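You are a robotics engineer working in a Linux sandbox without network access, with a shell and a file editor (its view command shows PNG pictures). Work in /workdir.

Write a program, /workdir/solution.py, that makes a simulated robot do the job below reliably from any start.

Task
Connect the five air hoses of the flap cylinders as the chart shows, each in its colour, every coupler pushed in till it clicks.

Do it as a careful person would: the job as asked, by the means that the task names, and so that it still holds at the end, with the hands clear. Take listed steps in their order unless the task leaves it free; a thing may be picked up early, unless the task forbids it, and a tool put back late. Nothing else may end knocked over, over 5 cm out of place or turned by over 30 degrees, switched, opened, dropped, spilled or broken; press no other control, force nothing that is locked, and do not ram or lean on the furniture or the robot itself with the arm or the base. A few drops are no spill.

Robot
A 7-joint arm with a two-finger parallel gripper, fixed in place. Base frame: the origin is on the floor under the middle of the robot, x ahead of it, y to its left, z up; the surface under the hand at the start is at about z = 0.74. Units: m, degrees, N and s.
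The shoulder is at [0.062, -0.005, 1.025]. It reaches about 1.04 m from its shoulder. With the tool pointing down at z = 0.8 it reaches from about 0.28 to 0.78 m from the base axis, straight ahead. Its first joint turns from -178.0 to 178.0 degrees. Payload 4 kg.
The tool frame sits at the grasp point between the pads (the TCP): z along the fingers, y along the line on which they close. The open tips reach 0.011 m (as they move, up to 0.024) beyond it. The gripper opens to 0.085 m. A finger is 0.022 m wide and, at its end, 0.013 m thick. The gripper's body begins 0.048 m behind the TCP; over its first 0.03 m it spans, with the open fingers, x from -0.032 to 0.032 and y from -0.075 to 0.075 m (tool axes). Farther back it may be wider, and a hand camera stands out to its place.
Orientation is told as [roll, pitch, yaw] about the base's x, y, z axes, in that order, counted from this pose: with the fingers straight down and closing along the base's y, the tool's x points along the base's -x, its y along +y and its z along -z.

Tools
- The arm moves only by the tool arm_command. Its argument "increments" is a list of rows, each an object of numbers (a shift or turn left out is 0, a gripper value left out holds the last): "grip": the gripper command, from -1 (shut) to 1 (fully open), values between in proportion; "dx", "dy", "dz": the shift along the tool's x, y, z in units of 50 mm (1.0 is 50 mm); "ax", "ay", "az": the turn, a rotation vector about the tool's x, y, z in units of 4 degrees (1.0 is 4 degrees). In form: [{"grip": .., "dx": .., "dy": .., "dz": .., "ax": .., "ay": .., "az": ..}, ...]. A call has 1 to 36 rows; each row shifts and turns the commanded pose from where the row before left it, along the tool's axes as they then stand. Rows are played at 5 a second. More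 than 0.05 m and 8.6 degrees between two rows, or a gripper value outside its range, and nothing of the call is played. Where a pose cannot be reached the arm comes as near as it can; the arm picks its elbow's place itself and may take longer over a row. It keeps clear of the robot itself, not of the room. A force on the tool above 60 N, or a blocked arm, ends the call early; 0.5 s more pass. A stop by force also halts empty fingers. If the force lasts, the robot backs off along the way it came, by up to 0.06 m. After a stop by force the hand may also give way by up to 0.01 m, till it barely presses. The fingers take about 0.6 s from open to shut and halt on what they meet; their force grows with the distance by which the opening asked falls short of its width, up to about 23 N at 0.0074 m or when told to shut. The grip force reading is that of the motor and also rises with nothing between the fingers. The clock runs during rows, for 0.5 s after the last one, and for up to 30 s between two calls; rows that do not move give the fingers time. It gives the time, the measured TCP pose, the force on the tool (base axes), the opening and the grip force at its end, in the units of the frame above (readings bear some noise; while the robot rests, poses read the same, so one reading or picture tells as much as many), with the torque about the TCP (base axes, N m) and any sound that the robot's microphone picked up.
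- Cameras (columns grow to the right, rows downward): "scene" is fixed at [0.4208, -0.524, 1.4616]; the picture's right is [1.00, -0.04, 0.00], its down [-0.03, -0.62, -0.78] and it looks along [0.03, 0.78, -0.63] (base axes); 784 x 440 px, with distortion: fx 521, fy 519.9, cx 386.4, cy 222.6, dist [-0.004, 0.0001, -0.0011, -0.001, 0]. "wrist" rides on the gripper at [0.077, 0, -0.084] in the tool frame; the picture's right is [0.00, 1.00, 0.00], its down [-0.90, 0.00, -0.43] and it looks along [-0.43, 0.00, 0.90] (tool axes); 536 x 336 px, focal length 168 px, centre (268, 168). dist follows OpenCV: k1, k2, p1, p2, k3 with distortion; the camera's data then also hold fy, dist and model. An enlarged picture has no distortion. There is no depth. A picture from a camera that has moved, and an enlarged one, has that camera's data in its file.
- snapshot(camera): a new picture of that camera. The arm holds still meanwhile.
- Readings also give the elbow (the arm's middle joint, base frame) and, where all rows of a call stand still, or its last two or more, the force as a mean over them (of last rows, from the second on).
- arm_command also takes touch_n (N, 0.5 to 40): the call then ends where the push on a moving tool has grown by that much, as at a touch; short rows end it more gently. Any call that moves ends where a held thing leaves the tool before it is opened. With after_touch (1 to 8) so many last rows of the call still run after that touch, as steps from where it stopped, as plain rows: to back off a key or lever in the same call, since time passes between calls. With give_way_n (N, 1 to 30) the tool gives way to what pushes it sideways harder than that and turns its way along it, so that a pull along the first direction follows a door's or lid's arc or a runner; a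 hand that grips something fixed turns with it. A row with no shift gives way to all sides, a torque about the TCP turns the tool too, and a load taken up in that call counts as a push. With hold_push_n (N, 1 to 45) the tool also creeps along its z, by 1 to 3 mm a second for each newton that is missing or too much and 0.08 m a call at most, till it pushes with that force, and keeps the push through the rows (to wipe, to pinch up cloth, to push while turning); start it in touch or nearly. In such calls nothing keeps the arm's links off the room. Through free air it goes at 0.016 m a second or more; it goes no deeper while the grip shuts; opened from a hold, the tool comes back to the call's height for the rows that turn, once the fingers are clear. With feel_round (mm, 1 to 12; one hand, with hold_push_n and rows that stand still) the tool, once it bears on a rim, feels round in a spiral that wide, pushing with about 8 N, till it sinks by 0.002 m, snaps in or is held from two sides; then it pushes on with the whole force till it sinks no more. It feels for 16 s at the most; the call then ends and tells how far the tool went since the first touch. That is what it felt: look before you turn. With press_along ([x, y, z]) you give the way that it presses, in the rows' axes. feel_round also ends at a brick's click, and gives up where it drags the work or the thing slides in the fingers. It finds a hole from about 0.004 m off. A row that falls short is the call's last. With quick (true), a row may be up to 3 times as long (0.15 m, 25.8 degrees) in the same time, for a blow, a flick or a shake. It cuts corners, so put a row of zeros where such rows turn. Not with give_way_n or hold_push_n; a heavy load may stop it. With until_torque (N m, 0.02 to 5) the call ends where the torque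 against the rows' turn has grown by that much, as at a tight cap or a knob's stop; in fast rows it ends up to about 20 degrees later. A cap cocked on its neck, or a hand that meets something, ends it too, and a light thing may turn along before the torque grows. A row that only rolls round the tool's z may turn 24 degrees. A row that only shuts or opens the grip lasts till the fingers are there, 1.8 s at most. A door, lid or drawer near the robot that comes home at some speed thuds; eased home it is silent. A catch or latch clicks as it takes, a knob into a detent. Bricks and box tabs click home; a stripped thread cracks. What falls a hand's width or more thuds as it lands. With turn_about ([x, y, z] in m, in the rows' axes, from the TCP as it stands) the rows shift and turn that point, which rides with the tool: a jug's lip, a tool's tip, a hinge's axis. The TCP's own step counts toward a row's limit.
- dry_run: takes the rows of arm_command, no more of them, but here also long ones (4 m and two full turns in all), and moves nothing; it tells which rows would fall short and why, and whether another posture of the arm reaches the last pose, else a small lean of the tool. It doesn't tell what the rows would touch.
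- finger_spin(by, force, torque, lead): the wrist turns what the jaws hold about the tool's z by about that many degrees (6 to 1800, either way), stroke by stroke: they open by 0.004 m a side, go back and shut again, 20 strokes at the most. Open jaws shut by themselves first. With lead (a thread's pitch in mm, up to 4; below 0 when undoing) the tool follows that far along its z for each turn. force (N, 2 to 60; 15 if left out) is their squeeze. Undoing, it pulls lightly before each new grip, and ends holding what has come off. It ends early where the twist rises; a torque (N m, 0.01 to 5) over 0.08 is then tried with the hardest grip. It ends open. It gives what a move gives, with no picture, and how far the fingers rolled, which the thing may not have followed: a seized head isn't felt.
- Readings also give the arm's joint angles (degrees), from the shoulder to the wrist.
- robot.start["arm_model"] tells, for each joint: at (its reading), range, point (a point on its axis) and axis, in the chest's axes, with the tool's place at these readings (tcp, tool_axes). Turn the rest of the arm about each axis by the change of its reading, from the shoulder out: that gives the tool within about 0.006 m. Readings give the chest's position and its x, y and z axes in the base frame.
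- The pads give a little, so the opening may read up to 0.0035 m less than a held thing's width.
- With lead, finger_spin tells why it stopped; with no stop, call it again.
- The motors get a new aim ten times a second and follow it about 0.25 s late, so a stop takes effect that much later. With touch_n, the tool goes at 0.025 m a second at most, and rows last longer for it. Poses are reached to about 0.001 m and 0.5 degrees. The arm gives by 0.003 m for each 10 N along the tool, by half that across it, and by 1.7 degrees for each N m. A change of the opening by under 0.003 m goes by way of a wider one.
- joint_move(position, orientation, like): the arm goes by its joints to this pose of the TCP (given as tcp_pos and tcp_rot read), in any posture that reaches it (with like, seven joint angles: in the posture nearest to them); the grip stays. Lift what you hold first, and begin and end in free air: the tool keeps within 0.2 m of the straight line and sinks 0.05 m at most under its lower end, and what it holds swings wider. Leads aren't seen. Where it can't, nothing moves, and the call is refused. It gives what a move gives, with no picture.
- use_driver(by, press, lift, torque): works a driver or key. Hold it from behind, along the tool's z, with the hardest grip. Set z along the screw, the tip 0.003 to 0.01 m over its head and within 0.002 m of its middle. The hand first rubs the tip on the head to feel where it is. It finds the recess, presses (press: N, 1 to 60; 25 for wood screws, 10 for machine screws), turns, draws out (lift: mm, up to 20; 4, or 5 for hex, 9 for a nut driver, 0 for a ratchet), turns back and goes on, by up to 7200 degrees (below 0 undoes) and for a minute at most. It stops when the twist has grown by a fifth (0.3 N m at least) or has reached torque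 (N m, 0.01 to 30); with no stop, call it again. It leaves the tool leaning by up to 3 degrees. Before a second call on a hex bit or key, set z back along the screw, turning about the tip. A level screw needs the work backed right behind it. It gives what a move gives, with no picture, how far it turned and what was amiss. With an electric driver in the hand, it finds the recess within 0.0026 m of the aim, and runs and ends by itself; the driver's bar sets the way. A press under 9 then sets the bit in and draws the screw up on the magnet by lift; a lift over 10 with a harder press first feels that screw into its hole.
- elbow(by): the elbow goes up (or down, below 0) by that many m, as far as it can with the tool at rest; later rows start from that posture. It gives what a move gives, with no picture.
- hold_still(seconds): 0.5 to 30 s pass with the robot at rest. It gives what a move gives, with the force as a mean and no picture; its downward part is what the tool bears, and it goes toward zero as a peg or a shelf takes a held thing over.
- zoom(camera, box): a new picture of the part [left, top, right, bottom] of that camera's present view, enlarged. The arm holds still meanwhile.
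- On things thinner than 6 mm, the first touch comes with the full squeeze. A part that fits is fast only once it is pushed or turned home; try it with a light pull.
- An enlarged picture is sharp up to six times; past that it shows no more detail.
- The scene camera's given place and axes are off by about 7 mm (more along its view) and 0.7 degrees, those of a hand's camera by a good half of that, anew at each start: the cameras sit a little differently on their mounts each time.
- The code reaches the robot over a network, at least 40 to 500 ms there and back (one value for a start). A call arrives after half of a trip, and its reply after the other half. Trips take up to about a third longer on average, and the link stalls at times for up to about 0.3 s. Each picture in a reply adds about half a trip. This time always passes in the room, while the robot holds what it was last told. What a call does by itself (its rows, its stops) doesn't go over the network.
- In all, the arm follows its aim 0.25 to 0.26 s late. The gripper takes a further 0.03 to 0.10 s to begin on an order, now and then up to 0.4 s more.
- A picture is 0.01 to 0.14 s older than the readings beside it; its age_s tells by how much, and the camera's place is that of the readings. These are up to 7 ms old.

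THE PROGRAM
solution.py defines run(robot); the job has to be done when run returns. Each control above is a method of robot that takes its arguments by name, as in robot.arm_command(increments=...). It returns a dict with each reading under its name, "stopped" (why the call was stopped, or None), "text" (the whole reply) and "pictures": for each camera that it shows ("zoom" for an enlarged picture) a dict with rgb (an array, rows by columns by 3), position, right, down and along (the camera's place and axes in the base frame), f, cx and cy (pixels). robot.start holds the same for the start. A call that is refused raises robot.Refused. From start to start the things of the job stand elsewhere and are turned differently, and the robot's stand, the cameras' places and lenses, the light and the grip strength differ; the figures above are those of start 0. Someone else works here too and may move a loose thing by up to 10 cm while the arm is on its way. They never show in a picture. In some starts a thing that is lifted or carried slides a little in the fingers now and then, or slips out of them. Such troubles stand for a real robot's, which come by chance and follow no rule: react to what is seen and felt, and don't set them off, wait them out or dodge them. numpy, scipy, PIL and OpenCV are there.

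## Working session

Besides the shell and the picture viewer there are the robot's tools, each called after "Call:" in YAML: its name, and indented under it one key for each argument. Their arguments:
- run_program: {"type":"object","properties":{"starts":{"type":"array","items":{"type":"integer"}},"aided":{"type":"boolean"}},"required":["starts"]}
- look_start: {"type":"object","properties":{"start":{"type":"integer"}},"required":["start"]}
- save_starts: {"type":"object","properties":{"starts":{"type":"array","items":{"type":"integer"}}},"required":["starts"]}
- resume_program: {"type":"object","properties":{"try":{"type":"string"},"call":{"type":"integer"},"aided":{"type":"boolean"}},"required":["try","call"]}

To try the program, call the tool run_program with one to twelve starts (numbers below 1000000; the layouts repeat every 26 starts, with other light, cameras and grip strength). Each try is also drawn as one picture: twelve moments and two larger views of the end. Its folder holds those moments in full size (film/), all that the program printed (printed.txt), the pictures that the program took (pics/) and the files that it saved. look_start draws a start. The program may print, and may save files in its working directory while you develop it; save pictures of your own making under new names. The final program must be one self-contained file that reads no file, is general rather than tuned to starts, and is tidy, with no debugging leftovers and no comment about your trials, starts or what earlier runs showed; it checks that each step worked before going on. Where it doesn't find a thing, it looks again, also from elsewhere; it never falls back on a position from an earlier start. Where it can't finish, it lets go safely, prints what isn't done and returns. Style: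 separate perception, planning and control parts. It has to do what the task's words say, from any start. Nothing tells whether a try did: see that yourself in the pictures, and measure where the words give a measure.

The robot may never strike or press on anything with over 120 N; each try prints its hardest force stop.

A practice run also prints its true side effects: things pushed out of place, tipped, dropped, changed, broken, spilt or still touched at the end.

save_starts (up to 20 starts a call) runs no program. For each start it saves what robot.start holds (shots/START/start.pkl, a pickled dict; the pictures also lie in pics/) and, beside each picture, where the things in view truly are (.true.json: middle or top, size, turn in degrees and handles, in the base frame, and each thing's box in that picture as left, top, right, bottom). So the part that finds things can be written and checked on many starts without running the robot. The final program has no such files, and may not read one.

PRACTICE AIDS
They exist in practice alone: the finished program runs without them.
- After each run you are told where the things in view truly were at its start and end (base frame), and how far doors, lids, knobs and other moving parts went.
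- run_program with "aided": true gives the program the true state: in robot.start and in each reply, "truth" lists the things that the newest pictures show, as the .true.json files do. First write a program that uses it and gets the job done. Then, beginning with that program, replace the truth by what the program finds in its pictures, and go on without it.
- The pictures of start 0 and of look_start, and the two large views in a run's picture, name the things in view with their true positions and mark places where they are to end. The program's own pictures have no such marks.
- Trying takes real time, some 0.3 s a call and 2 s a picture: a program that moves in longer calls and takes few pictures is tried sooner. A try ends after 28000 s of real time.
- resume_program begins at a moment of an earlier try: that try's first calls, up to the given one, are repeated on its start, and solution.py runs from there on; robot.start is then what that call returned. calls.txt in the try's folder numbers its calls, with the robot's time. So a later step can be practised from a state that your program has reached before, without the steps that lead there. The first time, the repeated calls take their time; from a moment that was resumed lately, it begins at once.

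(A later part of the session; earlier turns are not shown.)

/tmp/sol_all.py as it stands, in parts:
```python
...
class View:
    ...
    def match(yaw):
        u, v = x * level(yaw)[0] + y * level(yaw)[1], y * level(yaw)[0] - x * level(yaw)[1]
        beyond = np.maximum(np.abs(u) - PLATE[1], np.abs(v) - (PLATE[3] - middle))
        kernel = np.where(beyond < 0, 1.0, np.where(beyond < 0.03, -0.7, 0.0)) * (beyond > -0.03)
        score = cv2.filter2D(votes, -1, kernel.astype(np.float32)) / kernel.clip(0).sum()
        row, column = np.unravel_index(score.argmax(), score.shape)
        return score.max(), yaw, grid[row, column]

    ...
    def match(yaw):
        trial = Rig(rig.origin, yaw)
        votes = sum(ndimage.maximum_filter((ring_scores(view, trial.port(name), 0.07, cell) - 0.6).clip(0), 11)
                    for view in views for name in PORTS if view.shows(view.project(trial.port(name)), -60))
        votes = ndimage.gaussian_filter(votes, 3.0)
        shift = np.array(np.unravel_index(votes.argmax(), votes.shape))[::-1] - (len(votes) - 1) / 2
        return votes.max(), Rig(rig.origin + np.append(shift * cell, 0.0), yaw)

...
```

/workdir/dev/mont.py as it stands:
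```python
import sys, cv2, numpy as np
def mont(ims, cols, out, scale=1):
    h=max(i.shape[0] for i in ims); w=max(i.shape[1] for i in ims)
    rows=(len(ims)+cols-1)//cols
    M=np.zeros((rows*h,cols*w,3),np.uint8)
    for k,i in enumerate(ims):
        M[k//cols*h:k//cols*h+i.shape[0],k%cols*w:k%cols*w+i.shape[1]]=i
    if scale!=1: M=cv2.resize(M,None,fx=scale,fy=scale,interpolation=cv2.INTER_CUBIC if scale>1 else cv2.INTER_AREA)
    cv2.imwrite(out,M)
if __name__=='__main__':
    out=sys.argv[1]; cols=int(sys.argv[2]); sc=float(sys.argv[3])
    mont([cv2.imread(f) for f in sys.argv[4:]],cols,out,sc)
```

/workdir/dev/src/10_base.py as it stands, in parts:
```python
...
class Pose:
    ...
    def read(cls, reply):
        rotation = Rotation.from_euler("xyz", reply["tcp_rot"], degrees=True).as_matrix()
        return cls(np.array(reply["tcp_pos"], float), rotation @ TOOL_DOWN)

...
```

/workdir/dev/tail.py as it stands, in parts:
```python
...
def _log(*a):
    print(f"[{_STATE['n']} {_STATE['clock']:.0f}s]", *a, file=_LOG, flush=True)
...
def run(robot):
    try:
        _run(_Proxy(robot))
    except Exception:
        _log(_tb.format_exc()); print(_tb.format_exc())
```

Call:
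run_program:
  starts: [0,1,4,8,9,12,13,15,18,21,23,24]
  aided: true

```text
start 0: the program ran to its end; ended at 244 s after 152 calls; force stops 0; side effects: none; picture: runs/013_start0/film.png
truly, at the start (base frame, m): air hose middle [0.185, 0.451, 0.744]; hose coupler middle [0.052, 0.586, 0.747], turned 49.0 degrees; hose coupler middle [0.311, 0.309, 0.747], turned -139.0 degrees; air hose middle [0.245, 0.457, 0.744]; hose coupler middle [0.106, 0.586, 0.747], turned 54.0 degrees; hose coupler middle [0.379, 0.322, 0.747], turned -138.0 degrees; air hose middle [0.386, 0.419, 0.744]; hose coupler middle [0.24, 0.54, 0.747], turned 53.0 degrees; hose coupler middle [0.529, 0.294, 0.747], turned -134.0 degrees; air hose middle [0.542, 0.119, 0.745]; hose coupler middle [0.452, 0.286, 0.747], turned 29.0 degrees; hose coupler middle [0.616, -0.055, 0.747], turned -158.0 degrees; air hose middle [0.616, 0.084, 0.744]; hose coupler middle [0.474, 0.209, 0.747], turned 53.0 degrees; hose coupler middle [0.747, -0.054, 0.747], turned -143.0 degrees; hose chart middle [0.811, 0.477, 0.873], turned -44.0 degrees
truly, at the end (base frame, m): air hose middle [0.509, 0.488, 0.893]; hose coupler middle [0.484, 0.576, 0.801], turned 86.0 degrees; hose coupler middle [0.534, 0.392, 0.801], turned -87.0 degrees; air hose middle [0.246, 0.457, 0.744]; hose coupler middle [0.106, 0.585, 0.747], turned 178.0 degrees; hose coupler middle [0.379, 0.322, 0.747], turned -146.0 degrees; air hose middle [0.4, 0.534, 0.889]; hose coupler middle [0.319, 0.608, 0.801], turned 2.0 degrees; hose coupler middle [0.471, 0.454, 0.801], turned -131.0 degrees; air hose middle [0.542, 0.119, 0.745]; hose coupler middle [0.452, 0.286, 0.747], turned 29.0 degrees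; hose coupler middle [0.616, -0.055, 0.747], turned -158.0 degrees; air hose middle [0.616, 0.084, 0.744]; hose coupler middle [0.474, 0.209, 0.747], turned 53.0 degrees; hose coupler middle [0.747, -0.054, 0.747], turned -143.0 degrees
found the rig from 31 sightings of its ports
the chart shows: yellow hose from left ROD to A; blue hose from left REAR to B; red hose from IN to AIR; yellow hose from C to right ROD; blue hose from D to right REAR
red coupler clicked into IN
red coupler clicked into AIR
yellow coupler clicked into left ROD
yellow coupler clicked into A
Traceback (most recent call last):
  File "solution.py", line 1643, in run
    _run(_Proxy(robot))
    ~~~~^^^^^^^^^^^^^^^
  File "solution.py", line 1571, in run
    Job(robot).run()
    ~~~~~~~~~~~~~~^^
  File "solution.py", line 1563, in run
    self.step(links)
    ~~~~~~~~~^^^^^^^
  File "solution.py", line 1553, in step
    found = self.survey(self.rig.to_base([0.2 * side, -0.11, -0.02]))
  File "solution.py", line 1616, in outer
    r = inner(*a, **k)
  File "solution.py", line 1392, in survey
    views = self.views_of(target, slants, span, 1.7)
  File "solution.py", line 1361, in views_of
    return [self.arm.look(target, zoom) for pose in tour if self.travel(pose)]
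                                                            ~~~~~~~~~~~^^^^^^
  File "solution.py", line 1349, in travel
    self.straighten(winding)
    ~~~~~~~~~~~~~~~^^^^^^^^^
  File "solution.py", line 1342, in straighten
    arm.swing_to(Pose.compose(place, bearing + np.clip(winding, 20.0, 340.0), np.zeros(3)), winding)
    ~~~~~~~~~~~~^^^^^^^^^^^^^^^^^^^^^^^^^^^^^^^^^^^^^^^^^^^^^^^^^^^^^^^^^^^^^^^^^^^^^^^^^^^^^^^^^^^^
  File "solution.py", line 1285, in swing_to
    self.take(self.robot.joint_move(position=goal.place.tolist(), orientation=angles.tolist(), like=like))
              ~~~~~~~~~~~~~~~~~~~~~^^^^^^^^^^^^^^^^^^^^^^^^^^^^^^^^^^^^^^^^^^^^^^^^^^^^^^^^^^^^^^^^^^^^^^
  File "solution.py", line 1587, in call
    r = getattr(self._robot, name)(**kw)
Refused: it found no way there; nothing moved

start 1: the program ran to its end; ended at 608 s after 355 calls; force stops 0; side effects: none; picture: runs/013_start1/film.png
truly, at the start (base frame, m): air hose middle [0.119, 0.478, 0.744]; hose coupler middle [-0.006, 0.621, 0.747], turned 46.0 degrees; hose coupler middle [0.237, 0.33, 0.747], turned -145.0 degrees; air hose middle [0.194, 0.533, 0.744]; hose coupler middle [0.091, 0.691, 0.747], turned -150.0 degrees; hose coupler middle [0.275, 0.362, 0.747], turned -160.0 degrees; air hose middle [0.286, 0.454, 0.746]; hose coupler middle [0.119, 0.537, 0.747], turned -103.0 degrees; hose coupler middle [0.423, 0.327, 0.747], turned 37.0 degrees; air hose middle [0.511, 0.164, 0.744]; hose coupler middle [0.379, 0.3, 0.747], turned 50.0 degrees; hose coupler middle [0.637, 0.022, 0.747], turned -141.0 degrees; air hose middle [0.436, 0.109, 0.744]; hose coupler middle [0.289, 0.229, 0.747], turned 51.0 degrees; hose coupler middle [0.577, -0.018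, 0.747], turned -132.0 degrees
truly, at the end (base frame, m): air hose middle [0.439, 0.488, 0.893]; hose coupler middle [0.413, 0.576, 0.801], turned 70.0 degrees; hose coupler middle [0.463, 0.392, 0.8], turned -84.0 degrees; air hose middle [0.194, 0.533, 0.744]; hose coupler middle [0.091, 0.691, 0.747], turned -154.0 degrees; hose coupler middle [0.275, 0.362, 0.747], turned -165.0 degrees; air hose middle [0.33, 0.537, 0.888]; hose coupler middle [0.248, 0.608, 0.801], turned -56.0 degrees; hose coupler middle [0.401, 0.455, 0.801], turned -68.0 degrees; air hose middle [0.387, 0.478, 0.899]; hose coupler middle [0.332, 0.523, 0.801], turned 20.0 degrees; hose coupler middle [0.432, 0.424, 0.801], turned -140.0 degrees; air hose middle [0.589, 0.273, 0.877]; hose coupler middle [0.494, 0.361, 0.801], turned 49.0 degrees; hose coupler middle [0.679, 0.177, 0.801], turned -71.0 degrees
found the rig from 32 sightings of its ports
the chart shows: yellow hose from left ROD to A; blue hose from left REAR to B; red hose from IN to AIR; yellow hose from C to right ROD; blue hose from D to right REAR
red coupler clicked into IN
red coupler clicked into AIR
yellow coupler clicked into left ROD
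yellow coupler clicked into A
blue coupler clicked into left REAR
blue coupler clicked into B
the coupler didn't go into right ROD
yellow coupler clicked into right ROD
yellow coupler clicked into C
no way to take a coupler and bring it to its port
no way to take a coupler and bring it to its port
no way to take a coupler and bring it to its port

start 4: the program ran to its end; ended at 139 s after 83 calls; force stops 0; side effects: none; picture: runs/013_start4/film.png
truly, at the start (base frame, m): air hose middle [0.149, 0.39, 0.744]; hose coupler middle [0.016, 0.524, 0.747], turned 49.0 degrees; hose coupler middle [0.276, 0.248, 0.747], turned -139.0 degrees; air hose middle [0.16, 0.496, 0.744]; hose coupler middle [0.023, 0.627, 0.747], turned 51.0 degrees; hose coupler middle [0.29, 0.358, 0.747], turned -140.0 degrees; air hose middle [0.326, 0.401, 0.744]; hose coupler middle [0.181, 0.524, 0.747], turned 50.0 degrees; hose coupler middle [0.464, 0.272, 0.747], turned -133.0 degrees; air hose middle [0.571, 0.126, 0.749]; hose coupler middle [0.505, 0.298, 0.753], turned -163.0 degrees; hose coupler middle [0.691, -0.016, 0.747], turned 43.0 degrees; air hose middle [0.502, 0.179, 0.744]; hose coupler middle [0.354, 0.297, 0.747], turned 47.0 degrees; hose coupler middle [0.644, 0.054, 0.747], turned -131.0 degrees
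truly, at the end (base frame, m): air hose middle [0.44, 0.487, 0.894]; hose coupler middle [0.413, 0.576, 0.802], turned 66.0 degrees; hose coupler middle [0.463, 0.392, 0.801], turned -74.0 degrees; air hose middle [0.16, 0.496, 0.744]; hose coupler middle [0.023, 0.627, 0.747], turned 110.0 degrees; hose coupler middle [0.29, 0.358, 0.747], turned -143.0 degrees; air hose middle [0.326, 0.401, 0.744]; hose coupler middle [0.181, 0.524, 0.747], turned 50.0 degrees; hose coupler middle [0.464, 0.272, 0.747], turned -133.0 degrees; air hose middle [0.571, 0.126, 0.749]; hose coupler middle [0.505, 0.298, 0.753], turned -163.0 degrees; hose coupler middle [0.691, -0.016, 0.747], turned 43.0 degrees; air hose middle [0.502, 0.179, 0.744]; hose coupler middle [0.354, 0.297, 0.747], turned 47.0 degrees; hose coupler middle [0.644, 0.054, 0.747], turned -131.0 degrees
found the rig from 31 sightings of its ports
the chart shows: yellow hose from left ROD to A; blue hose from left REAR to B; red hose from IN to AIR; yellow hose from C to right ROD; blue hose from D to right REAR
red coupler clicked into IN
red coupler clicked into AIR
Traceback (most recent call last):
  File "solution.py", line 1643, in run
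    _run(_Proxy(robot))
    ~~~~^^^^^^^^^^^^^^^
  File "solution.py", line 1571, in run
    Job(robot).run()
    ~~~~~~~~~~~~~~^^
  File "solution.py", line 1563, in run
    self.step(links)
    ~~~~~~~~~^^^^^^^
  File "solution.py", line 1553, in step
    found = self.survey(self.rig.to_base([0.2 * side, -0.11, -0.02]))
  File "solution.py", line 1616, in outer
    r = inner(*a, **k)
  File "solution.py", line 1392, in survey
    views = self.views_of(target, slants, span, 1.7)
  File "solution.py", line 1361, in views_of
    return [self.arm.look(target, zoom) for pose in tour if self.travel(pose)]
                                                            ~~~~~~~~~~~^^^^^^
  File "solution.py", line 1349, in travel
    self.straighten(winding)
    ~~~~~~~~~~~~~~~^^^^^^^^^
  File "solution.py", line 1342, in straighten
    arm.swing_to(Pose.compose(place, bearing + np.clip(winding, 20.0, 340.0), np.zeros(3)), winding)
    ~~~~~~~~~~~~^^^^^^^^^^^^^^^^^^^^^^^^^^^^^^^^^^^^^^^^^^^^^^^^^^^^^^^^^^^^^^^^^^^^^^^^^^^^^^^^^^^^
  File "solution.py", line 1285, in swing_to
    self.take(self.robot.joint_move(position=goal.place.tolist(), orientation=angles.tolist(), like=like))
              ~~~~~~~~~~~~~~~~~~~~~^^^^^^^^^^^^^^^^^^^^^^^^^^^^^^^^^^^^^^^^^^^^^^^^^^^^^^^^^^^^^^^^^^^^^^
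  File "solution.py", line 1587, in call
    r = getattr(self._robot, name)(**kw)
Refused: it found no way there; nothing moved

start 8: the program ran to its end; ended at 241 s after 153 calls; force stops 0; side effects: none; picture: runs/013_start8/film.png
truly, at the start (base frame, m): air hose middle [0.283, 0.249, 0.744]; hose coupler middle [0.153, 0.387, 0.747], turned 47.0 degrees; hose coupler middle [0.406, 0.105, 0.747], turned -140.0 degrees; air hose middle [0.33, 0.418, 0.744]; hose coupler middle [0.195, 0.55, 0.747], turned 52.0 degrees; hose coupler middle [0.459, 0.278, 0.747], turned -140.0 degrees; air hose middle [0.346, 0.284, 0.744]; hose coupler middle [0.239, 0.44, 0.747], turned 35.0 degrees; hose coupler middle [0.446, 0.122, 0.747], turned -148.0 degrees; air hose middle [0.705, 0.043, 0.744]; hose coupler middle [0.567, 0.173, 0.747], turned 53.0 degrees; hose coupler middle [0.836, -0.094, 0.747], turned -139.0 degrees; air hose middle [0.682, -0.074, 0.744]; hose coupler middle [0.514, 0.014, 0.747], turned 63.0 degrees; hose coupler middle [0.846, -0.17, 0.747], turned -120.0 degrees
truly, at the end (base frame, m): air hose middle [0.583, 0.346, 0.894]; hose coupler middle [0.555, 0.435, 0.802], turned 68.0 degrees; hose coupler middle [0.605, 0.251, 0.801], turned -74.0 degrees; air hose middle [0.33, 0.418, 0.744]; hose coupler middle [0.195, 0.551, 0.747], turned 70.0 degrees; hose coupler middle [0.459, 0.278, 0.747], turned -143.0 degrees; air hose middle [0.469, 0.392, 0.889]; hose coupler middle [0.389, 0.467, 0.801], turned -14.0 degrees; hose coupler middle [0.542, 0.313, 0.801], turned -135.0 degrees; air hose middle [0.705, 0.043, 0.744]; hose coupler middle [0.567, 0.173, 0.747], turned 53.0 degrees; hose coupler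 middle [0.836, -0.094, 0.747], turned -139.0 degrees; air hose middle [0.682, -0.074, 0.744]; hose coupler middle [0.514, 0.014, 0.747], turned 63.0 degrees; hose coupler middle [0.846, -0.17, 0.747], turned -120.0 degrees
found the rig from 32 sightings of its ports
the chart shows: yellow hose from left ROD to A; blue hose from left REAR to B; red hose from IN to AIR; yellow hose from C to right ROD; blue hose from D to right REAR
red coupler clicked into IN
red coupler clicked into AIR
yellow coupler clicked into left ROD
yellow coupler clicked into A
Traceback (most recent call last):
  File "solution.py", line 1643, in run
    _run(_Proxy(robot))
    ~~~~^^^^^^^^^^^^^^^
  File "solution.py", line 1571, in run
    Job(robot).run()
    ~~~~~~~~~~~~~~^^
  File "solution.py", line 1563, in run
    self.step(links)
    ~~~~~~~~~^^^^^^^
  File "solution.py", line 1553, in step
    found = self.survey(self.rig.to_base([0.2 * side, -0.11, -0.02]))
  File "solution.py", line 1616, in outer
    r = inner(*a, **k)
  File "solution.py", line 1392, in survey
    views = self.views_of(target, slants, span, 1.7)
  File "solution.py", line 1361, in views_of
    return [self.arm.look(target, zoom) for pose in tour if self.travel(pose)]
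                                                            ~~~~~~~~~~~^^^^^^
  File "solution.py", line 1349, in travel
    self.straighten(winding)
    ~~~~~~~~~~~~~~~^^^^^^^^^
  File "solution.py", line 1342, in straighten
    arm.swing_to(Pose.compose(place, bearing + np.clip(winding, 20.0, 340.0), np.zeros(3)), winding)
    ~~~~~~~~~~~~^^^^^^^^^^^^^^^^^^^^^^^^^^^^^^^^^^^^^^^^^^^^^^^^^^^^^^^^^^^^^^^^^^^^^^^^^^^^^^^^^^^^
  File "solution.py", line 1285, in swing_to
    self.take(self.robot.joint_move(position=goal.place.tolist(), orientation=angles.tolist(), like=like))
              ~~~~~~~~~~~~~~~~~~~~~^^^^^^^^^^^^^^^^^^^^^^^^^^^^^^^^^^^^^^^^^^^^^^^^^^^^^^^^^^^^^^^^^^^^^^
  File "solution.py", line 1587, in call
    r = getattr(self._robot, name)(**kw)
Refused: it found no way there; nothing moved

start 9: the program ran to its end; ended at 46 s after 27 calls; force stops 0; side effects: none; picture: runs/013_start9/film.png
truly, at the start (base frame, m): air hose middle [0.266, 0.353, 0.744]; hose coupler middle [0.124, 0.479, 0.747], turned 52.0 degrees; hose coupler middle [0.402, 0.22, 0.747], turned -135.0 degrees; air hose middle [0.37, 0.44, 0.744]; hose coupler middle [0.254, 0.586, 0.747], turned -143.0 degrees; hose coupler middle [0.443, 0.268, 0.747], turned 162.0 degrees; air hose middle [0.315, 0.401, 0.746]; hose coupler middle [0.164, 0.514, 0.747], turned -124.0 degrees; hose coupler middle [0.479, 0.304, 0.747], turned 56.0 degrees; air hose middle [0.635, 0.045, 0.744]; hose coupler middle [0.547, 0.213, 0.747], turned -157.0 degrees; hose coupler middle [0.726, -0.121, 0.747], turned -149.0 degrees; air hose middle [0.683, 0.068, 0.748]; hose coupler middle [0.504, 0.117, 0.747], turned 81.0 degrees; hose coupler middle [0.833, -0.04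, 0.747], turned -135.0 degrees
truly, at the end (base frame, m): air hose middle [0.266, 0.353, 0.744]; hose coupler middle [0.124, 0.479, 0.747], turned 52.0 degrees; hose coupler middle [0.402, 0.22, 0.747], turned -135.0 degrees; air hose middle [0.37, 0.44, 0.744]; hose coupler middle [0.254, 0.586, 0.747], turned -143.0 degrees; hose coupler middle [0.443, 0.268, 0.747], turned 162.0 degrees; air hose middle [0.315, 0.401, 0.746]; hose coupler middle [0.164, 0.514, 0.747], turned -124.0 degrees; hose coupler middle [0.479, 0.304, 0.747], turned 56.0 degrees; air hose middle [0.635, 0.045, 0.744]; hose coupler middle [0.547, 0.213, 0.747], turned -157.0 degrees; hose coupler middle [0.726, -0.121, 0.747], turned -149.0 degrees; air hose middle [0.683, 0.068, 0.748]; hose coupler middle [0.504, 0.117, 0.747], turned 81.0 degrees; hose coupler middle [0.833, -0.04, 0.747], turned -135.0 degrees
found the rig from 30 sightings of its ports
Traceback (most recent call last):
  File "solution.py", line 1643, in run
    _run(_Proxy(robot))
    ~~~~^^^^^^^^^^^^^^^
  File "solution.py", line 1571, in run
    Job(robot).run()
    ~~~~~~~~~~~~~~^^
  File "solution.py", line 1561, in run
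    while (links := self.next_links()) and self.setbacks.total() < 8:
                    ~~~~~~~~~~~~~~~^^
  File "solution.py", line 1537, in next_links
    open_links = [link for link in self.links if not all(port in self.plugged for port in link.ports)
                                   ^^^^^^^^^^
TypeError: 'NoneType' object is not iterable

start 12: the program ran to its end; ended at 557 s after 329 calls; force stops 0; side effects: none; picture: runs/013_start12/film.png
truly, at the start (base frame, m): air hose middle [0.338, 0.212, 0.747]; hose coupler middle [0.158, 0.269, 0.747], turned 73.0 degrees; hose coupler middle [0.509, 0.13, 0.747], turned -118.0 degrees; air hose middle [0.259, 0.341, 0.747]; hose coupler middle [0.123, 0.473, 0.747], turned -135.0 degrees; hose coupler middle [0.407, 0.222, 0.747], turned 53.0 degrees; air hose middle [0.257, 0.236, 0.744]; hose coupler middle [0.149, 0.392, 0.747], turned 41.0 degrees; hose coupler middle [0.372, 0.086, 0.747], turned -139.0 degrees; air hose middle [0.589, 0.089, 0.744]; hose coupler middle [0.453, 0.221, 0.747], turned 59.0 degrees; hose coupler middle [0.719, -0.05, 0.747], turned -141.0 degrees; air hose middle [0.583, -0.089, 0.744]; hose coupler middle [0.435, 0.03, 0.747], turned 52.0 degrees; hose coupler middle [0.725, -0.215, 0.747], turned -131.0 degrees
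truly, at the end (base frame, m): air hose middle [0.505, 0.343, 0.893]; hose coupler middle [0.534, 0.251, 0.801], turned 157.0 degrees; hose coupler middle [0.484, 0.435, 0.801], turned -64.0 degrees; air hose middle [0.457, 0.339, 0.899]; hose coupler middle [0.403, 0.382, 0.801], turned -14.0 degrees; hose coupler middle [0.503, 0.282, 0.801], turned -55.0 degrees; air hose middle [0.396, 0.362, 0.835]; hose coupler middle [0.473, 0.225, 0.754], turned 45.0 degrees; hose coupler middle [0.319, 0.466, 0.802], turned 162.0 degrees; air hose middle [0.59, 0.089, 0.744]; hose coupler middle [0.453, 0.221, 0.747], turned 98.0 degrees; hose coupler middle [0.721, -0.048, 0.747], turned -141.0 degrees; air hose middle [0.662, 0.13, 0.877]; hose coupler middle [0.566, 0.219, 0.801], turned 28.0 degrees; hose coupler middle [0.749, 0.035, 0.801], turned -127.0 degrees
found the rig from 32 sightings of its ports
the chart shows: yellow hose from left ROD to A; blue hose from left REAR to B; red hose from IN to AIR; yellow hose from C to right ROD; blue hose from D to right REAR
red coupler clicked into IN
no way to take a coupler and bring it to its port
red coupler clicked into AIR
blue coupler clicked into B
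blue coupler clicked into left REAR
yellow coupler clicked into left ROD
yellow coupler clicked into A
yellow coupler clicked into C
yellow coupler clicked into right ROD
no way to take a coupler and bring it to its port
no way to take a coupler and bring it to its port
no way to take a coupler and bring it to its port

start 13: the program ran to its end; ended at 60 s after 34 calls; force stops 0; side effects: none; picture: runs/013_start13/film.png
truly, at the start (base frame, m): air hose middle [0.223, 0.487, 0.744]; hose coupler middle [0.081, 0.613, 0.747], turned 48.0 degrees; hose coupler middle [0.358, 0.354, 0.747], turned -134.0 degrees; air hose middle [0.368, 0.497, 0.746]; hose coupler middle [0.205, 0.59, 0.747], turned -26.0 degrees; hose coupler middle [0.503, 0.367, 0.747], turned 42.0 degrees; air hose middle [0.275, 0.564, 0.744]; hose coupler middle [0.141, 0.687, 0.747], turned -135.0 degrees; hose coupler middle [0.339, 0.395, 0.75], turned 101.0 degrees; air hose middle [0.524, 0.281, 0.744]; hose coupler middle [0.386, 0.41, 0.747], turned -155.0 degrees; hose coupler middle [0.654, 0.143, 0.747], turned -141.0 degrees; air hose middle [0.628, 0.128, 0.744]; hose coupler middle [0.478, 0.243, 0.747], turned 52.0 degrees; hose coupler middle [0.773, 0.006, 0.747], turned -131.0 degrees
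truly, at the end (base frame, m): air hose middle [0.223, 0.487, 0.744]; hose coupler middle [0.081, 0.613, 0.747], turned 48.0 degrees; hose coupler middle [0.358, 0.354, 0.747], turned -134.0 degrees; air hose middle [0.368, 0.497, 0.746]; hose coupler middle [0.205, 0.59, 0.747], turned -26.0 degrees; hose coupler middle [0.503, 0.367, 0.747], turned 42.0 degrees; air hose middle [0.275, 0.564, 0.744]; hose coupler middle [0.141, 0.687, 0.747], turned -135.0 degrees; hose coupler middle [0.339, 0.395, 0.75], turned 101.0 degrees; air hose middle [0.524, 0.281, 0.744]; hose coupler middle [0.386, 0.41, 0.747], turned -155.0 degrees; hose coupler middle [0.654, 0.143, 0.747], turned -141.0 degrees; air hose middle [0.628, 0.128, 0.744]; hose coupler middle [0.478, 0.243, 0.747], turned 52.0 degrees; hose coupler middle [0.773, 0.006, 0.747], turned -131.0 degrees
found the rig from 31 sightings of its ports
Traceback (most recent call last):
  File "solution.py", line 1643, in run
    _run(_Proxy(robot))
    ~~~~^^^^^^^^^^^^^^^
  File "solution.py", line 1571, in run
    Job(robot).run()
    ~~~~~~~~~~~~~~^^
  File "solution.py", line 1561, in run
    while (links := self.next_links()) and self.setbacks.total() < 8:
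                    ~~~~~~~~~~~~~~~^^
  File "solution.py", line 1537, in next_links
    open_links = [link for link in self.links if not all(port in self.plugged for port in link.ports)
                                   ^^^^^^^^^^
TypeError: 'NoneType' object is not iterable

start 15: the program ran to its end; ended at 60 s after 34 calls; force stops 0; side effects: none; picture: runs/013_start15/film.png
truly, at the start (base frame, m): air hose middle [0.242, 0.405, 0.744]; hose coupler middle [0.104, 0.536, 0.747], turned 51.0 degrees; hose coupler middle [0.373, 0.268, 0.747], turned -137.0 degrees; air hose middle [0.226, 0.482, 0.744]; hose coupler middle [0.083, 0.606, 0.747], turned 55.0 degrees; hose coupler middle [0.363, 0.351, 0.747], turned -136.0 degrees; air hose middle [0.318, 0.471, 0.744]; hose coupler middle [0.195, 0.615, 0.747], turned 41.0 degrees; hose coupler middle [0.434, 0.321, 0.747], turned -142.0 degrees; air hose middle [0.672, 0.242, 0.775]; hose coupler middle [0.493, 0.243, 0.749], turned -94.0 degrees; hose coupler middle [0.832, 0.317, 0.749], turned 119.0 degrees; air hose middle [0.64, 0.085, 0.747]; hose coupler middle [0.507, 0.22, 0.747], turned -129.0 degrees; hose coupler middle [0.765, -0.058, 0.747], turned 36.0 degrees
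truly, at the end (base frame, m): air hose middle [0.242, 0.405, 0.744]; hose coupler middle [0.104, 0.536, 0.747], turned 51.0 degrees; hose coupler middle [0.373, 0.268, 0.747], turned -137.0 degrees; air hose middle [0.226, 0.482, 0.744]; hose coupler middle [0.083, 0.606, 0.747], turned 55.0 degrees; hose coupler middle [0.363, 0.351, 0.747], turned -136.0 degrees; air hose middle [0.318, 0.471, 0.744]; hose coupler middle [0.195, 0.615, 0.747], turned 41.0 degrees; hose coupler middle [0.434, 0.321, 0.747], turned -142.0 degrees; air hose middle [0.672, 0.242, 0.775]; hose coupler middle [0.493, 0.243, 0.749], turned -94.0 degrees; hose coupler middle [0.832, 0.317, 0.749], turned 119.0 degrees; air hose middle [0.64, 0.085, 0.747]; hose coupler middle [0.507, 0.22, 0.747], turned -129.0 degrees; hose coupler middle [0.765, -0.058, 0.747], turned 36.0 degrees
found the rig from 32 sightings of its ports
Traceback (most recent call last):
  File "solution.py", line 1643, in run
    _run(_Proxy(robot))
    ~~~~^^^^^^^^^^^^^^^
  File "solution.py", line 1571, in run
    Job(robot).run()
    ~~~~~~~~~~~~~~^^
  File "solution.py", line 1561, in run
    while (links := self.next_links()) and self.setbacks.total() < 8:
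                    ~~~~~~~~~~~~~~~^^
  File "solution.py", line 1537, in next_links
    open_links = [link for link in self.links if not all(port in self.plugged for port in link.ports)
                                   ^^^^^^^^^^
TypeError: 'NoneType' object is not iterable

start 18: the program ran to its end; ended at 584 s after 289 calls; force stops 0; side effects: none; picture: runs/013_start18/film.png
truly, at the start (base frame, m): air hose middle [0.266, 0.453, 0.746]; hose coupler middle [0.137, 0.586, 0.747], turned -126.0 degrees; hose coupler middle [0.349, 0.286, 0.747], turned -49.0 degrees; air hose middle [0.331, 0.392, 0.745]; hose coupler middle [0.221, 0.546, 0.748], turned -37.0 degrees; hose coupler middle [0.433, 0.232, 0.747], turned -149.0 degrees; air hose middle [0.31, 0.575, 0.744]; hose coupler middle [0.185, 0.717, 0.747], turned 42.0 degrees; hose coupler middle [0.428, 0.427, 0.747], turned -141.0 degrees; air hose middle [0.569, 0.178, 0.744]; hose coupler middle [0.422, 0.298, 0.747], turned 46.0 degrees; hose coupler middle [0.719, 0.063, 0.747], turned -130.0 degrees; air hose middle [0.599, 0.142, 0.746]; hose coupler middle [0.505, 0.307, 0.748], turned 26.0 degrees; hose coupler middle [0.692, -0.024, 0.748], turned -147.0 degrees
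truly, at the end (base frame, m): air hose middle [0.545, 0.524, 0.893]; hose coupler middle [0.52, 0.611, 0.801], turned 81.0 degrees; hose coupler middle [0.569, 0.427, 0.801], turned -74.0 degrees; air hose middle [0.608, 0.357, 0.855]; hose coupler middle [0.475, 0.397, 0.758], turned 33.0 degrees; hose coupler middle [0.7, 0.297, 0.801], turned -89.0 degrees; air hose middle [0.314, 0.574, 0.744]; hose coupler middle [0.189, 0.716, 0.747], turned 46.0 degrees; hose coupler middle [0.443, 0.434, 0.747], turned -138.0 degrees; air hose middle [0.603, 0.214, 0.744]; hose coupler middle [0.52, 0.382, 0.747], turned 16.0 degrees; hose coupler middle [0.727, 0.073, 0.747], turned -127.0 degrees; air hose middle [0.411, 0.537, 0.82]; hose coupler middle [0.354, 0.644, 0.801], turned 53.0 degrees; hose coupler middle [0.499, 0.392, 0.749], turned -156.0 degrees
found the rig from 32 sightings of its ports
the chart shows: yellow hose from left ROD to A; blue hose from left REAR to B; red hose from IN to AIR; yellow hose from C to right ROD; blue hose from D to right REAR
red coupler clicked into IN
red coupler clicked into AIR
yellow coupler clicked into left ROD
no way to take a coupler and bring it to its port
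no way to take a coupler and bring it to its port
no way to take a coupler and bring it to its port
the coupler didn't go into B
there is no room for the fingers
the coupler didn't go into left REAR
blue coupler clicked into right REAR
no way to take a coupler and bring it to its port
no way to take a coupler and bring it to its port

start 21: the program ran to its end; ended at 173 s after 93 calls; force stops 0; side effects: none; picture: runs/013_start21/film.png
truly, at the start (base frame, m): air hose middle [0.217, 0.352, 0.744]; hose coupler middle [0.072, 0.475, 0.747], turned 54.0 degrees; hose coupler middle [0.355, 0.222, 0.747], turned -134.0 degrees; air hose middle [0.397, 0.312, 0.746]; hose coupler middle [0.235, 0.408, 0.747], turned -30.0 degrees; hose coupler middle [0.539, 0.189, 0.747], turned 47.0 degrees; air hose middle [0.334, 0.341, 0.745]; hose coupler middle [0.206, 0.481, 0.748], turned -114.0 degrees; hose coupler middle [0.448, 0.189, 0.748], turned 12.0 degrees; air hose middle [0.569, 0.061, 0.744]; hose coupler middle [0.425, 0.184, 0.747], turned 62.0 degrees; hose coupler middle [0.708, -0.069, 0.747], turned -137.0 degrees; air hose middle [0.718, -0.034, 0.744]; hose coupler middle [0.604, 0.117, 0.747], turned 40.0 degrees; hose coupler middle [0.825, -0.19, 0.747], turned -144.0 degrees
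truly, at the end (base frame, m): air hose middle [0.545, 0.381, 0.894]; hose coupler middle [0.52, 0.47, 0.801], turned 66.0 degrees; hose coupler middle [0.569, 0.286, 0.801], turned -87.0 degrees; air hose middle [0.438, 0.293, 0.745]; hose coupler middle [0.276, 0.387, 0.749], turned 56.0 degrees; hose coupler middle [0.574, 0.163, 0.747], turned -138.0 degrees; air hose middle [0.335, 0.342, 0.745]; hose coupler middle [0.208, 0.482, 0.749], turned 8.0 degrees; hose coupler middle [0.45, 0.19, 0.748], turned -123.0 degrees; air hose middle [0.569, 0.061, 0.744]; hose coupler middle [0.425, 0.184, 0.747], turned 62.0 degrees; hose coupler middle [0.708, -0.069, 0.747], turned -137.0 degrees; air hose middle [0.718, -0.034, 0.744]; hose coupler middle [0.604, 0.117, 0.747], turned 40.0 degrees; hose coupler middle [0.825, -0.19, 0.747], turned -144.0 degrees
found the rig from 31 sightings of its ports
the chart shows: yellow hose from left ROD to A; blue hose from left REAR to B; red hose from IN to AIR; yellow hose from C to right ROD; blue hose from D to right REAR
red coupler clicked into IN
red coupler clicked into AIR
Traceback (most recent call last):
  File "solution.py", line 1643, in run
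    _run(_Proxy(robot))
    ~~~~^^^^^^^^^^^^^^^
  File "solution.py", line 1571, in run
    Job(robot).run()
    ~~~~~~~~~~~~~~^^
  File "solution.py", line 1563, in run
    self.step(links)
    ~~~~~~~~~^^^^^^^
  File "solution.py", line 1553, in step
    found = self.survey(self.rig.to_base([0.2 * side, -0.11, -0.02]))
  File "solution.py", line 1616, in outer
    r = inner(*a, **k)
  File "solution.py", line 1392, in survey
    views = self.views_of(target, slants, span, 1.7)
  File "solution.py", line 1361, in views_of
    return [self.arm.look(target, zoom) for pose in tour if self.travel(pose)]
                                                            ~~~~~~~~~~~^^^^^^
  File "solution.py", line 1349, in travel
    self.straighten(winding)
    ~~~~~~~~~~~~~~~^^^^^^^^^
  File "solution.py", line 1342, in straighten
    arm.swing_to(Pose.compose(place, bearing + np.clip(winding, 20.0, 340.0), np.zeros(3)), winding)
    ~~~~~~~~~~~~^^^^^^^^^^^^^^^^^^^^^^^^^^^^^^^^^^^^^^^^^^^^^^^^^^^^^^^^^^^^^^^^^^^^^^^^^^^^^^^^^^^^
  File "solution.py", line 1285, in swing_to
    self.take(self.robot.joint_move(position=goal.place.tolist(), orientation=angles.tolist(), like=like))
              ~~~~~~~~~~~~~~~~~~~~~^^^^^^^^^^^^^^^^^^^^^^^^^^^^^^^^^^^^^^^^^^^^^^^^^^^^^^^^^^^^^^^^^^^^^^
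  File "solution.py", line 1587, in call
    r = getattr(self._robot, name)(**kw)
Refused: it found no way there; nothing moved

start 23: the program ran to its end; ended at 42 s after 29 calls; force stops 0; side effects: none; picture: runs/013_start23/film.png
truly, at the start (base frame, m): air hose middle [0.297, 0.547, 0.772]; hose coupler middle [0.13, 0.629, 0.747], turned -121.0 degrees; hose coupler middle [0.474, 0.502, 0.771], turned 93.0 degrees; air hose middle [0.323, 0.315, 0.744]; hose coupler middle [0.205, 0.463, 0.747], turned 34.0 degrees; hose coupler middle [0.449, 0.173, 0.747], turned -135.0 degrees; air hose middle [0.39, 0.385, 0.744]; hose coupler middle [0.26, 0.523, 0.747], turned 52.0 degrees; hose coupler middle [0.515, 0.242, 0.747], turned -144.0 degrees; air hose middle [0.623, 0.091, 0.744]; hose coupler middle [0.484, 0.221, 0.747], turned 53.0 degrees; hose coupler middle [0.755, -0.044, 0.747], turned -138.0 degrees; air hose middle [0.785, 0.019, 0.744]; hose coupler middle [0.653, 0.155, 0.747], turned 45.0 degrees; hose coupler middle [0.911, -0.123, 0.747], turned -138.0 degrees
truly, at the end (base frame, m): air hose middle [0.297, 0.547, 0.772]; hose coupler middle [0.13, 0.629, 0.747], turned -121.0 degrees; hose coupler middle [0.474, 0.502, 0.771], turned 93.0 degrees; air hose middle [0.323, 0.315, 0.744]; hose coupler middle [0.205, 0.463, 0.747], turned 34.0 degrees; hose coupler middle [0.449, 0.173, 0.747], turned -135.0 degrees; air hose middle [0.39, 0.385, 0.744]; hose coupler middle [0.26, 0.523, 0.747], turned 52.0 degrees; hose coupler middle [0.515, 0.242, 0.747], turned -144.0 degrees; air hose middle [0.623, 0.091, 0.744]; hose coupler middle [0.484, 0.221, 0.747], turned 53.0 degrees; hose coupler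 middle [0.755, -0.044, 0.747], turned -138.0 degrees; air hose middle [0.785, 0.019, 0.744]; hose coupler middle [0.653, 0.155, 0.747], turned 45.0 degrees; hose coupler middle [0.911, -0.123, 0.747], turned -138.0 degrees
found the rig from 32 sightings of its ports
Traceback (most recent call last):
  File "solution.py", line 1643, in run
    _run(_Proxy(robot))
    ~~~~^^^^^^^^^^^^^^^
  File "solution.py", line 1571, in run
    Job(robot).run()
    ~~~~~~~~~~~~~~^^
  File "solution.py", line 1561, in run
    while (links := self.next_links()) and self.setbacks.total() < 8:
                    ~~~~~~~~~~~~~~~^^
  File "solution.py", line 1537, in next_links
    open_links = [link for link in self.links if not all(port in self.plugged for port in link.ports)
                                   ^^^^^^^^^^
TypeError: 'NoneType' object is not iterable

start 24: the program ran to its end; ended at 37 s after 27 calls; force stops 0; side effects: none; picture: runs/013_start24/film.png
truly, at the start (base frame, m): air hose middle [0.144, 0.348, 0.744]; hose coupler middle [-0.012, 0.456, 0.747], turned 59.0 degrees; hose coupler middle [0.294, 0.232, 0.747], turned -128.0 degrees; air hose middle [0.231, 0.434, 0.744]; hose coupler middle [0.124, 0.591, 0.747], turned 63.0 degrees; hose coupler middle [0.33, 0.273, 0.747], turned -153.0 degrees; air hose middle [0.268, 0.348, 0.744]; hose coupler middle [0.164, 0.506, 0.747], turned 36.0 degrees; hose coupler middle [0.365, 0.185, 0.747], turned -149.0 degrees; air hose middle [0.655, -0.12, 0.743]; hose coupler middle [0.545, -0.25, 0.688], turned 42.0 degrees; hose coupler middle [0.801, -0.004, 0.748], turned 78.0 degrees; air hose middle [0.578, -0.005, 0.749]; hose coupler middle [0.441, 0.126, 0.747], turned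 -131.0 degrees; hose coupler middle [0.719, -0.131, 0.747], turned 50.0 degrees
truly, at the end (base frame, m): air hose middle [0.144, 0.348, 0.744]; hose coupler middle [-0.012, 0.456, 0.747], turned 59.0 degrees; hose coupler middle [0.294, 0.232, 0.747], turned -128.0 degrees; air hose middle [0.231, 0.434, 0.744]; hose coupler middle [0.124, 0.591, 0.747], turned 63.0 degrees; hose coupler middle [0.33, 0.273, 0.747], turned -153.0 degrees; air hose middle [0.268, 0.348, 0.744]; hose coupler middle [0.164, 0.506, 0.747], turned 36.0 degrees; hose coupler middle [0.365, 0.185, 0.747], turned -149.0 degrees; air hose middle [0.655, -0.12, 0.743]; hose coupler middle [0.545, -0.25, 0.688], turned 42.0 degrees; hose coupler middle [0.801, -0.004, 0.748], turned 78.0 degrees; air hose middle [0.578, -0.005, 0.749]; hose coupler middle [0.441, 0.126, 0.747], turned -131.0 degrees; hose coupler middle [0.719, -0.131, 0.747], turned 50.0 degrees
found the rig from 29 sightings of its ports
Traceback (most recent call last):
  File "solution.py", line 1643, in run
    _run(_Proxy(robot))
    ~~~~^^^^^^^^^^^^^^^
  File "solution.py", line 1571, in run
    Job(robot).run()
    ~~~~~~~~~~~~~~^^
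  File "solution.py", line 1561, in run
    while (links := self.next_links()) and self.setbacks.total() < 8:
                    ~~~~~~~~~~~~~~~^^
  File "solution.py", line 1537, in next_links
    open_links = [link for link in self.links if not all(port in self.plugged for port in link.ports)
                                   ^^^^^^^^^^
TypeError: 'NoneType' object is not iterable
```

```bash
cd /workdir; python3 - <<'E'
s=open('/workdir/dev/tail.py').read()
s=s.replace("_log(_tb.format_exc()); print(_tb.format_exc())","_log(_tb.format_exc()); print('CRASH', _tb.format_exc().splitlines()[-1])")
open('/workdir/dev/tail.py','w').write(s)
E
cat > dev/lg.sh <<'E'
#!/bin/bash
# lg.sh run from to [width]
awk -v a=$2 -v b=$3 '{ if (match($0,/^\[[0-9]+ /)) n=substr($0,2,RLENGTH-2)+0; if (n>=a && n<=b) print }' /workdir/runs/$1/log.txt | sed -E 's/arm_command//; s/stopped in row ([0-9]+).*/STOP\1/; s/\.0([],])/\1/g; s/\{\}//; s/row [0-9, ]+ \(row/(row/; s/ +/ /g' | cut -c1-${4:-190}
E
chmod +x dev/lg.sh; for s in 0 4 8 21; do grep -B7 REFUSED runs/013_start$s/log.txt | sed -E 's/arm_command//; s/\.0([],])/\1/g; s/row [0-9, ]+ \(row/(row/' | cut -c1-200 | grep -v zoom | tail -5; echo; done; cd dev; python3 mont.py /tmp/a.png 3 1 $(for s in 9 13 15 23 24 0; do ls ../runs/013_start$s/pics/*zoom.png | sed -n 7p; done)
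```

```text
[148 237s]    .  6 {} [0.4448, 0.4123, 0.8413] [1, -45, 54] F [0.8, 0.2, -0.1] op 0.0262 j [10, 48, -45, 124, -30, -31, -125] 
[149 237s]    . dry_run
[150 243s]    .  22 {} [0.0984, 0.4321, 1.0217] [8, 36, -162] F [0.7, -0.9, -0.1] op 0.0262 j [85, 27, -36, 94, -132, -86, 62] 
[151 244s]    .  5 {} [0.098, 0.4311, 1.1207] [8, 36, -162] F [0.5, -0.3, 0.6] op 0.0262 j [84, 22, -37, 82, -134, -98, 74] 
[151 244s]    REFUSED joint_move it found no way there; nothing moved

[79 133s]    .  6 {} [0.3742, 0.5487, 0.8393] [-1, -45, 36] F [0.6, -0.1, -0.5] op 0.0257 j [100, 50, 43, 108, 9, -4, 126] 
[80 133s]    . dry_run
[81 137s]    .  12 {} [0.1238, 0.4027, 1.0763] [22, -13, -44] F [-1, -0.2, 0.5] op 0.0257 j [158, 41, 105, 98, -24, 73, 85] 
[82 139s]    .  4 {} [0.1246, 0.4018, 1.1197] [21, -13, -44] F [0.5, -0.4, -0.2] op 0.0257 j [157, 39, 107, 91, -22, 80, 85] 
[82 139s]    REFUSED joint_move it found no way there; nothing moved

[149 234s]    .  6 {} [0.5135, 0.2712, 0.8393] [0, -45, 55] F [-0.6, -0.2, -0.6] op 0.0259 j [34, 39, 25, 128, -119, 47, -31] 
[150 234s]    . dry_run
[151 240s]    .  18 {} [0.169, 0.3234, 1.0225] [-11, 35, 160] F [0.4, -0.5, -0.1] op 0.0259 j [156, 64, 119, 114, -34, 71, -48] 
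[152 241s]    .  5 {} [0.1679, 0.3251, 1.1196] [-11, 35, 160] F [0.3, 0.6, 0] op 0.0259 j [155, 57, 126, 101, -26, 82, -48] 
[152 241s]    REFUSED joint_move it found no way there; nothing moved

[89 164s]    .  6 {} [0.4804, 0.442, 0.841] [-2, -46, 36] F [0.3, 0.3, 1.1] op 0.0258 j [80, 46, 39, 118, 18, -22, 134] 
[90 164s]    . dry_run
[91 171s]    .  16 {} [0.2059, 0.2782, 1.0607] [29, -0, -71] F [0.8, 0, 0.6] op 0.0258 j [141, 64, 144, 120, 133, -88, -68] 
[92 173s]    .  4 {} [0.2051, 0.2767, 1.1196] [29, -0, -71] F [1.4, -0.1, 0] op 0.0258 j [141, 59, 148, 111, 137, -93, -70] 
[92 173s]    REFUSED joint_move it found no way there; nothing moved
```

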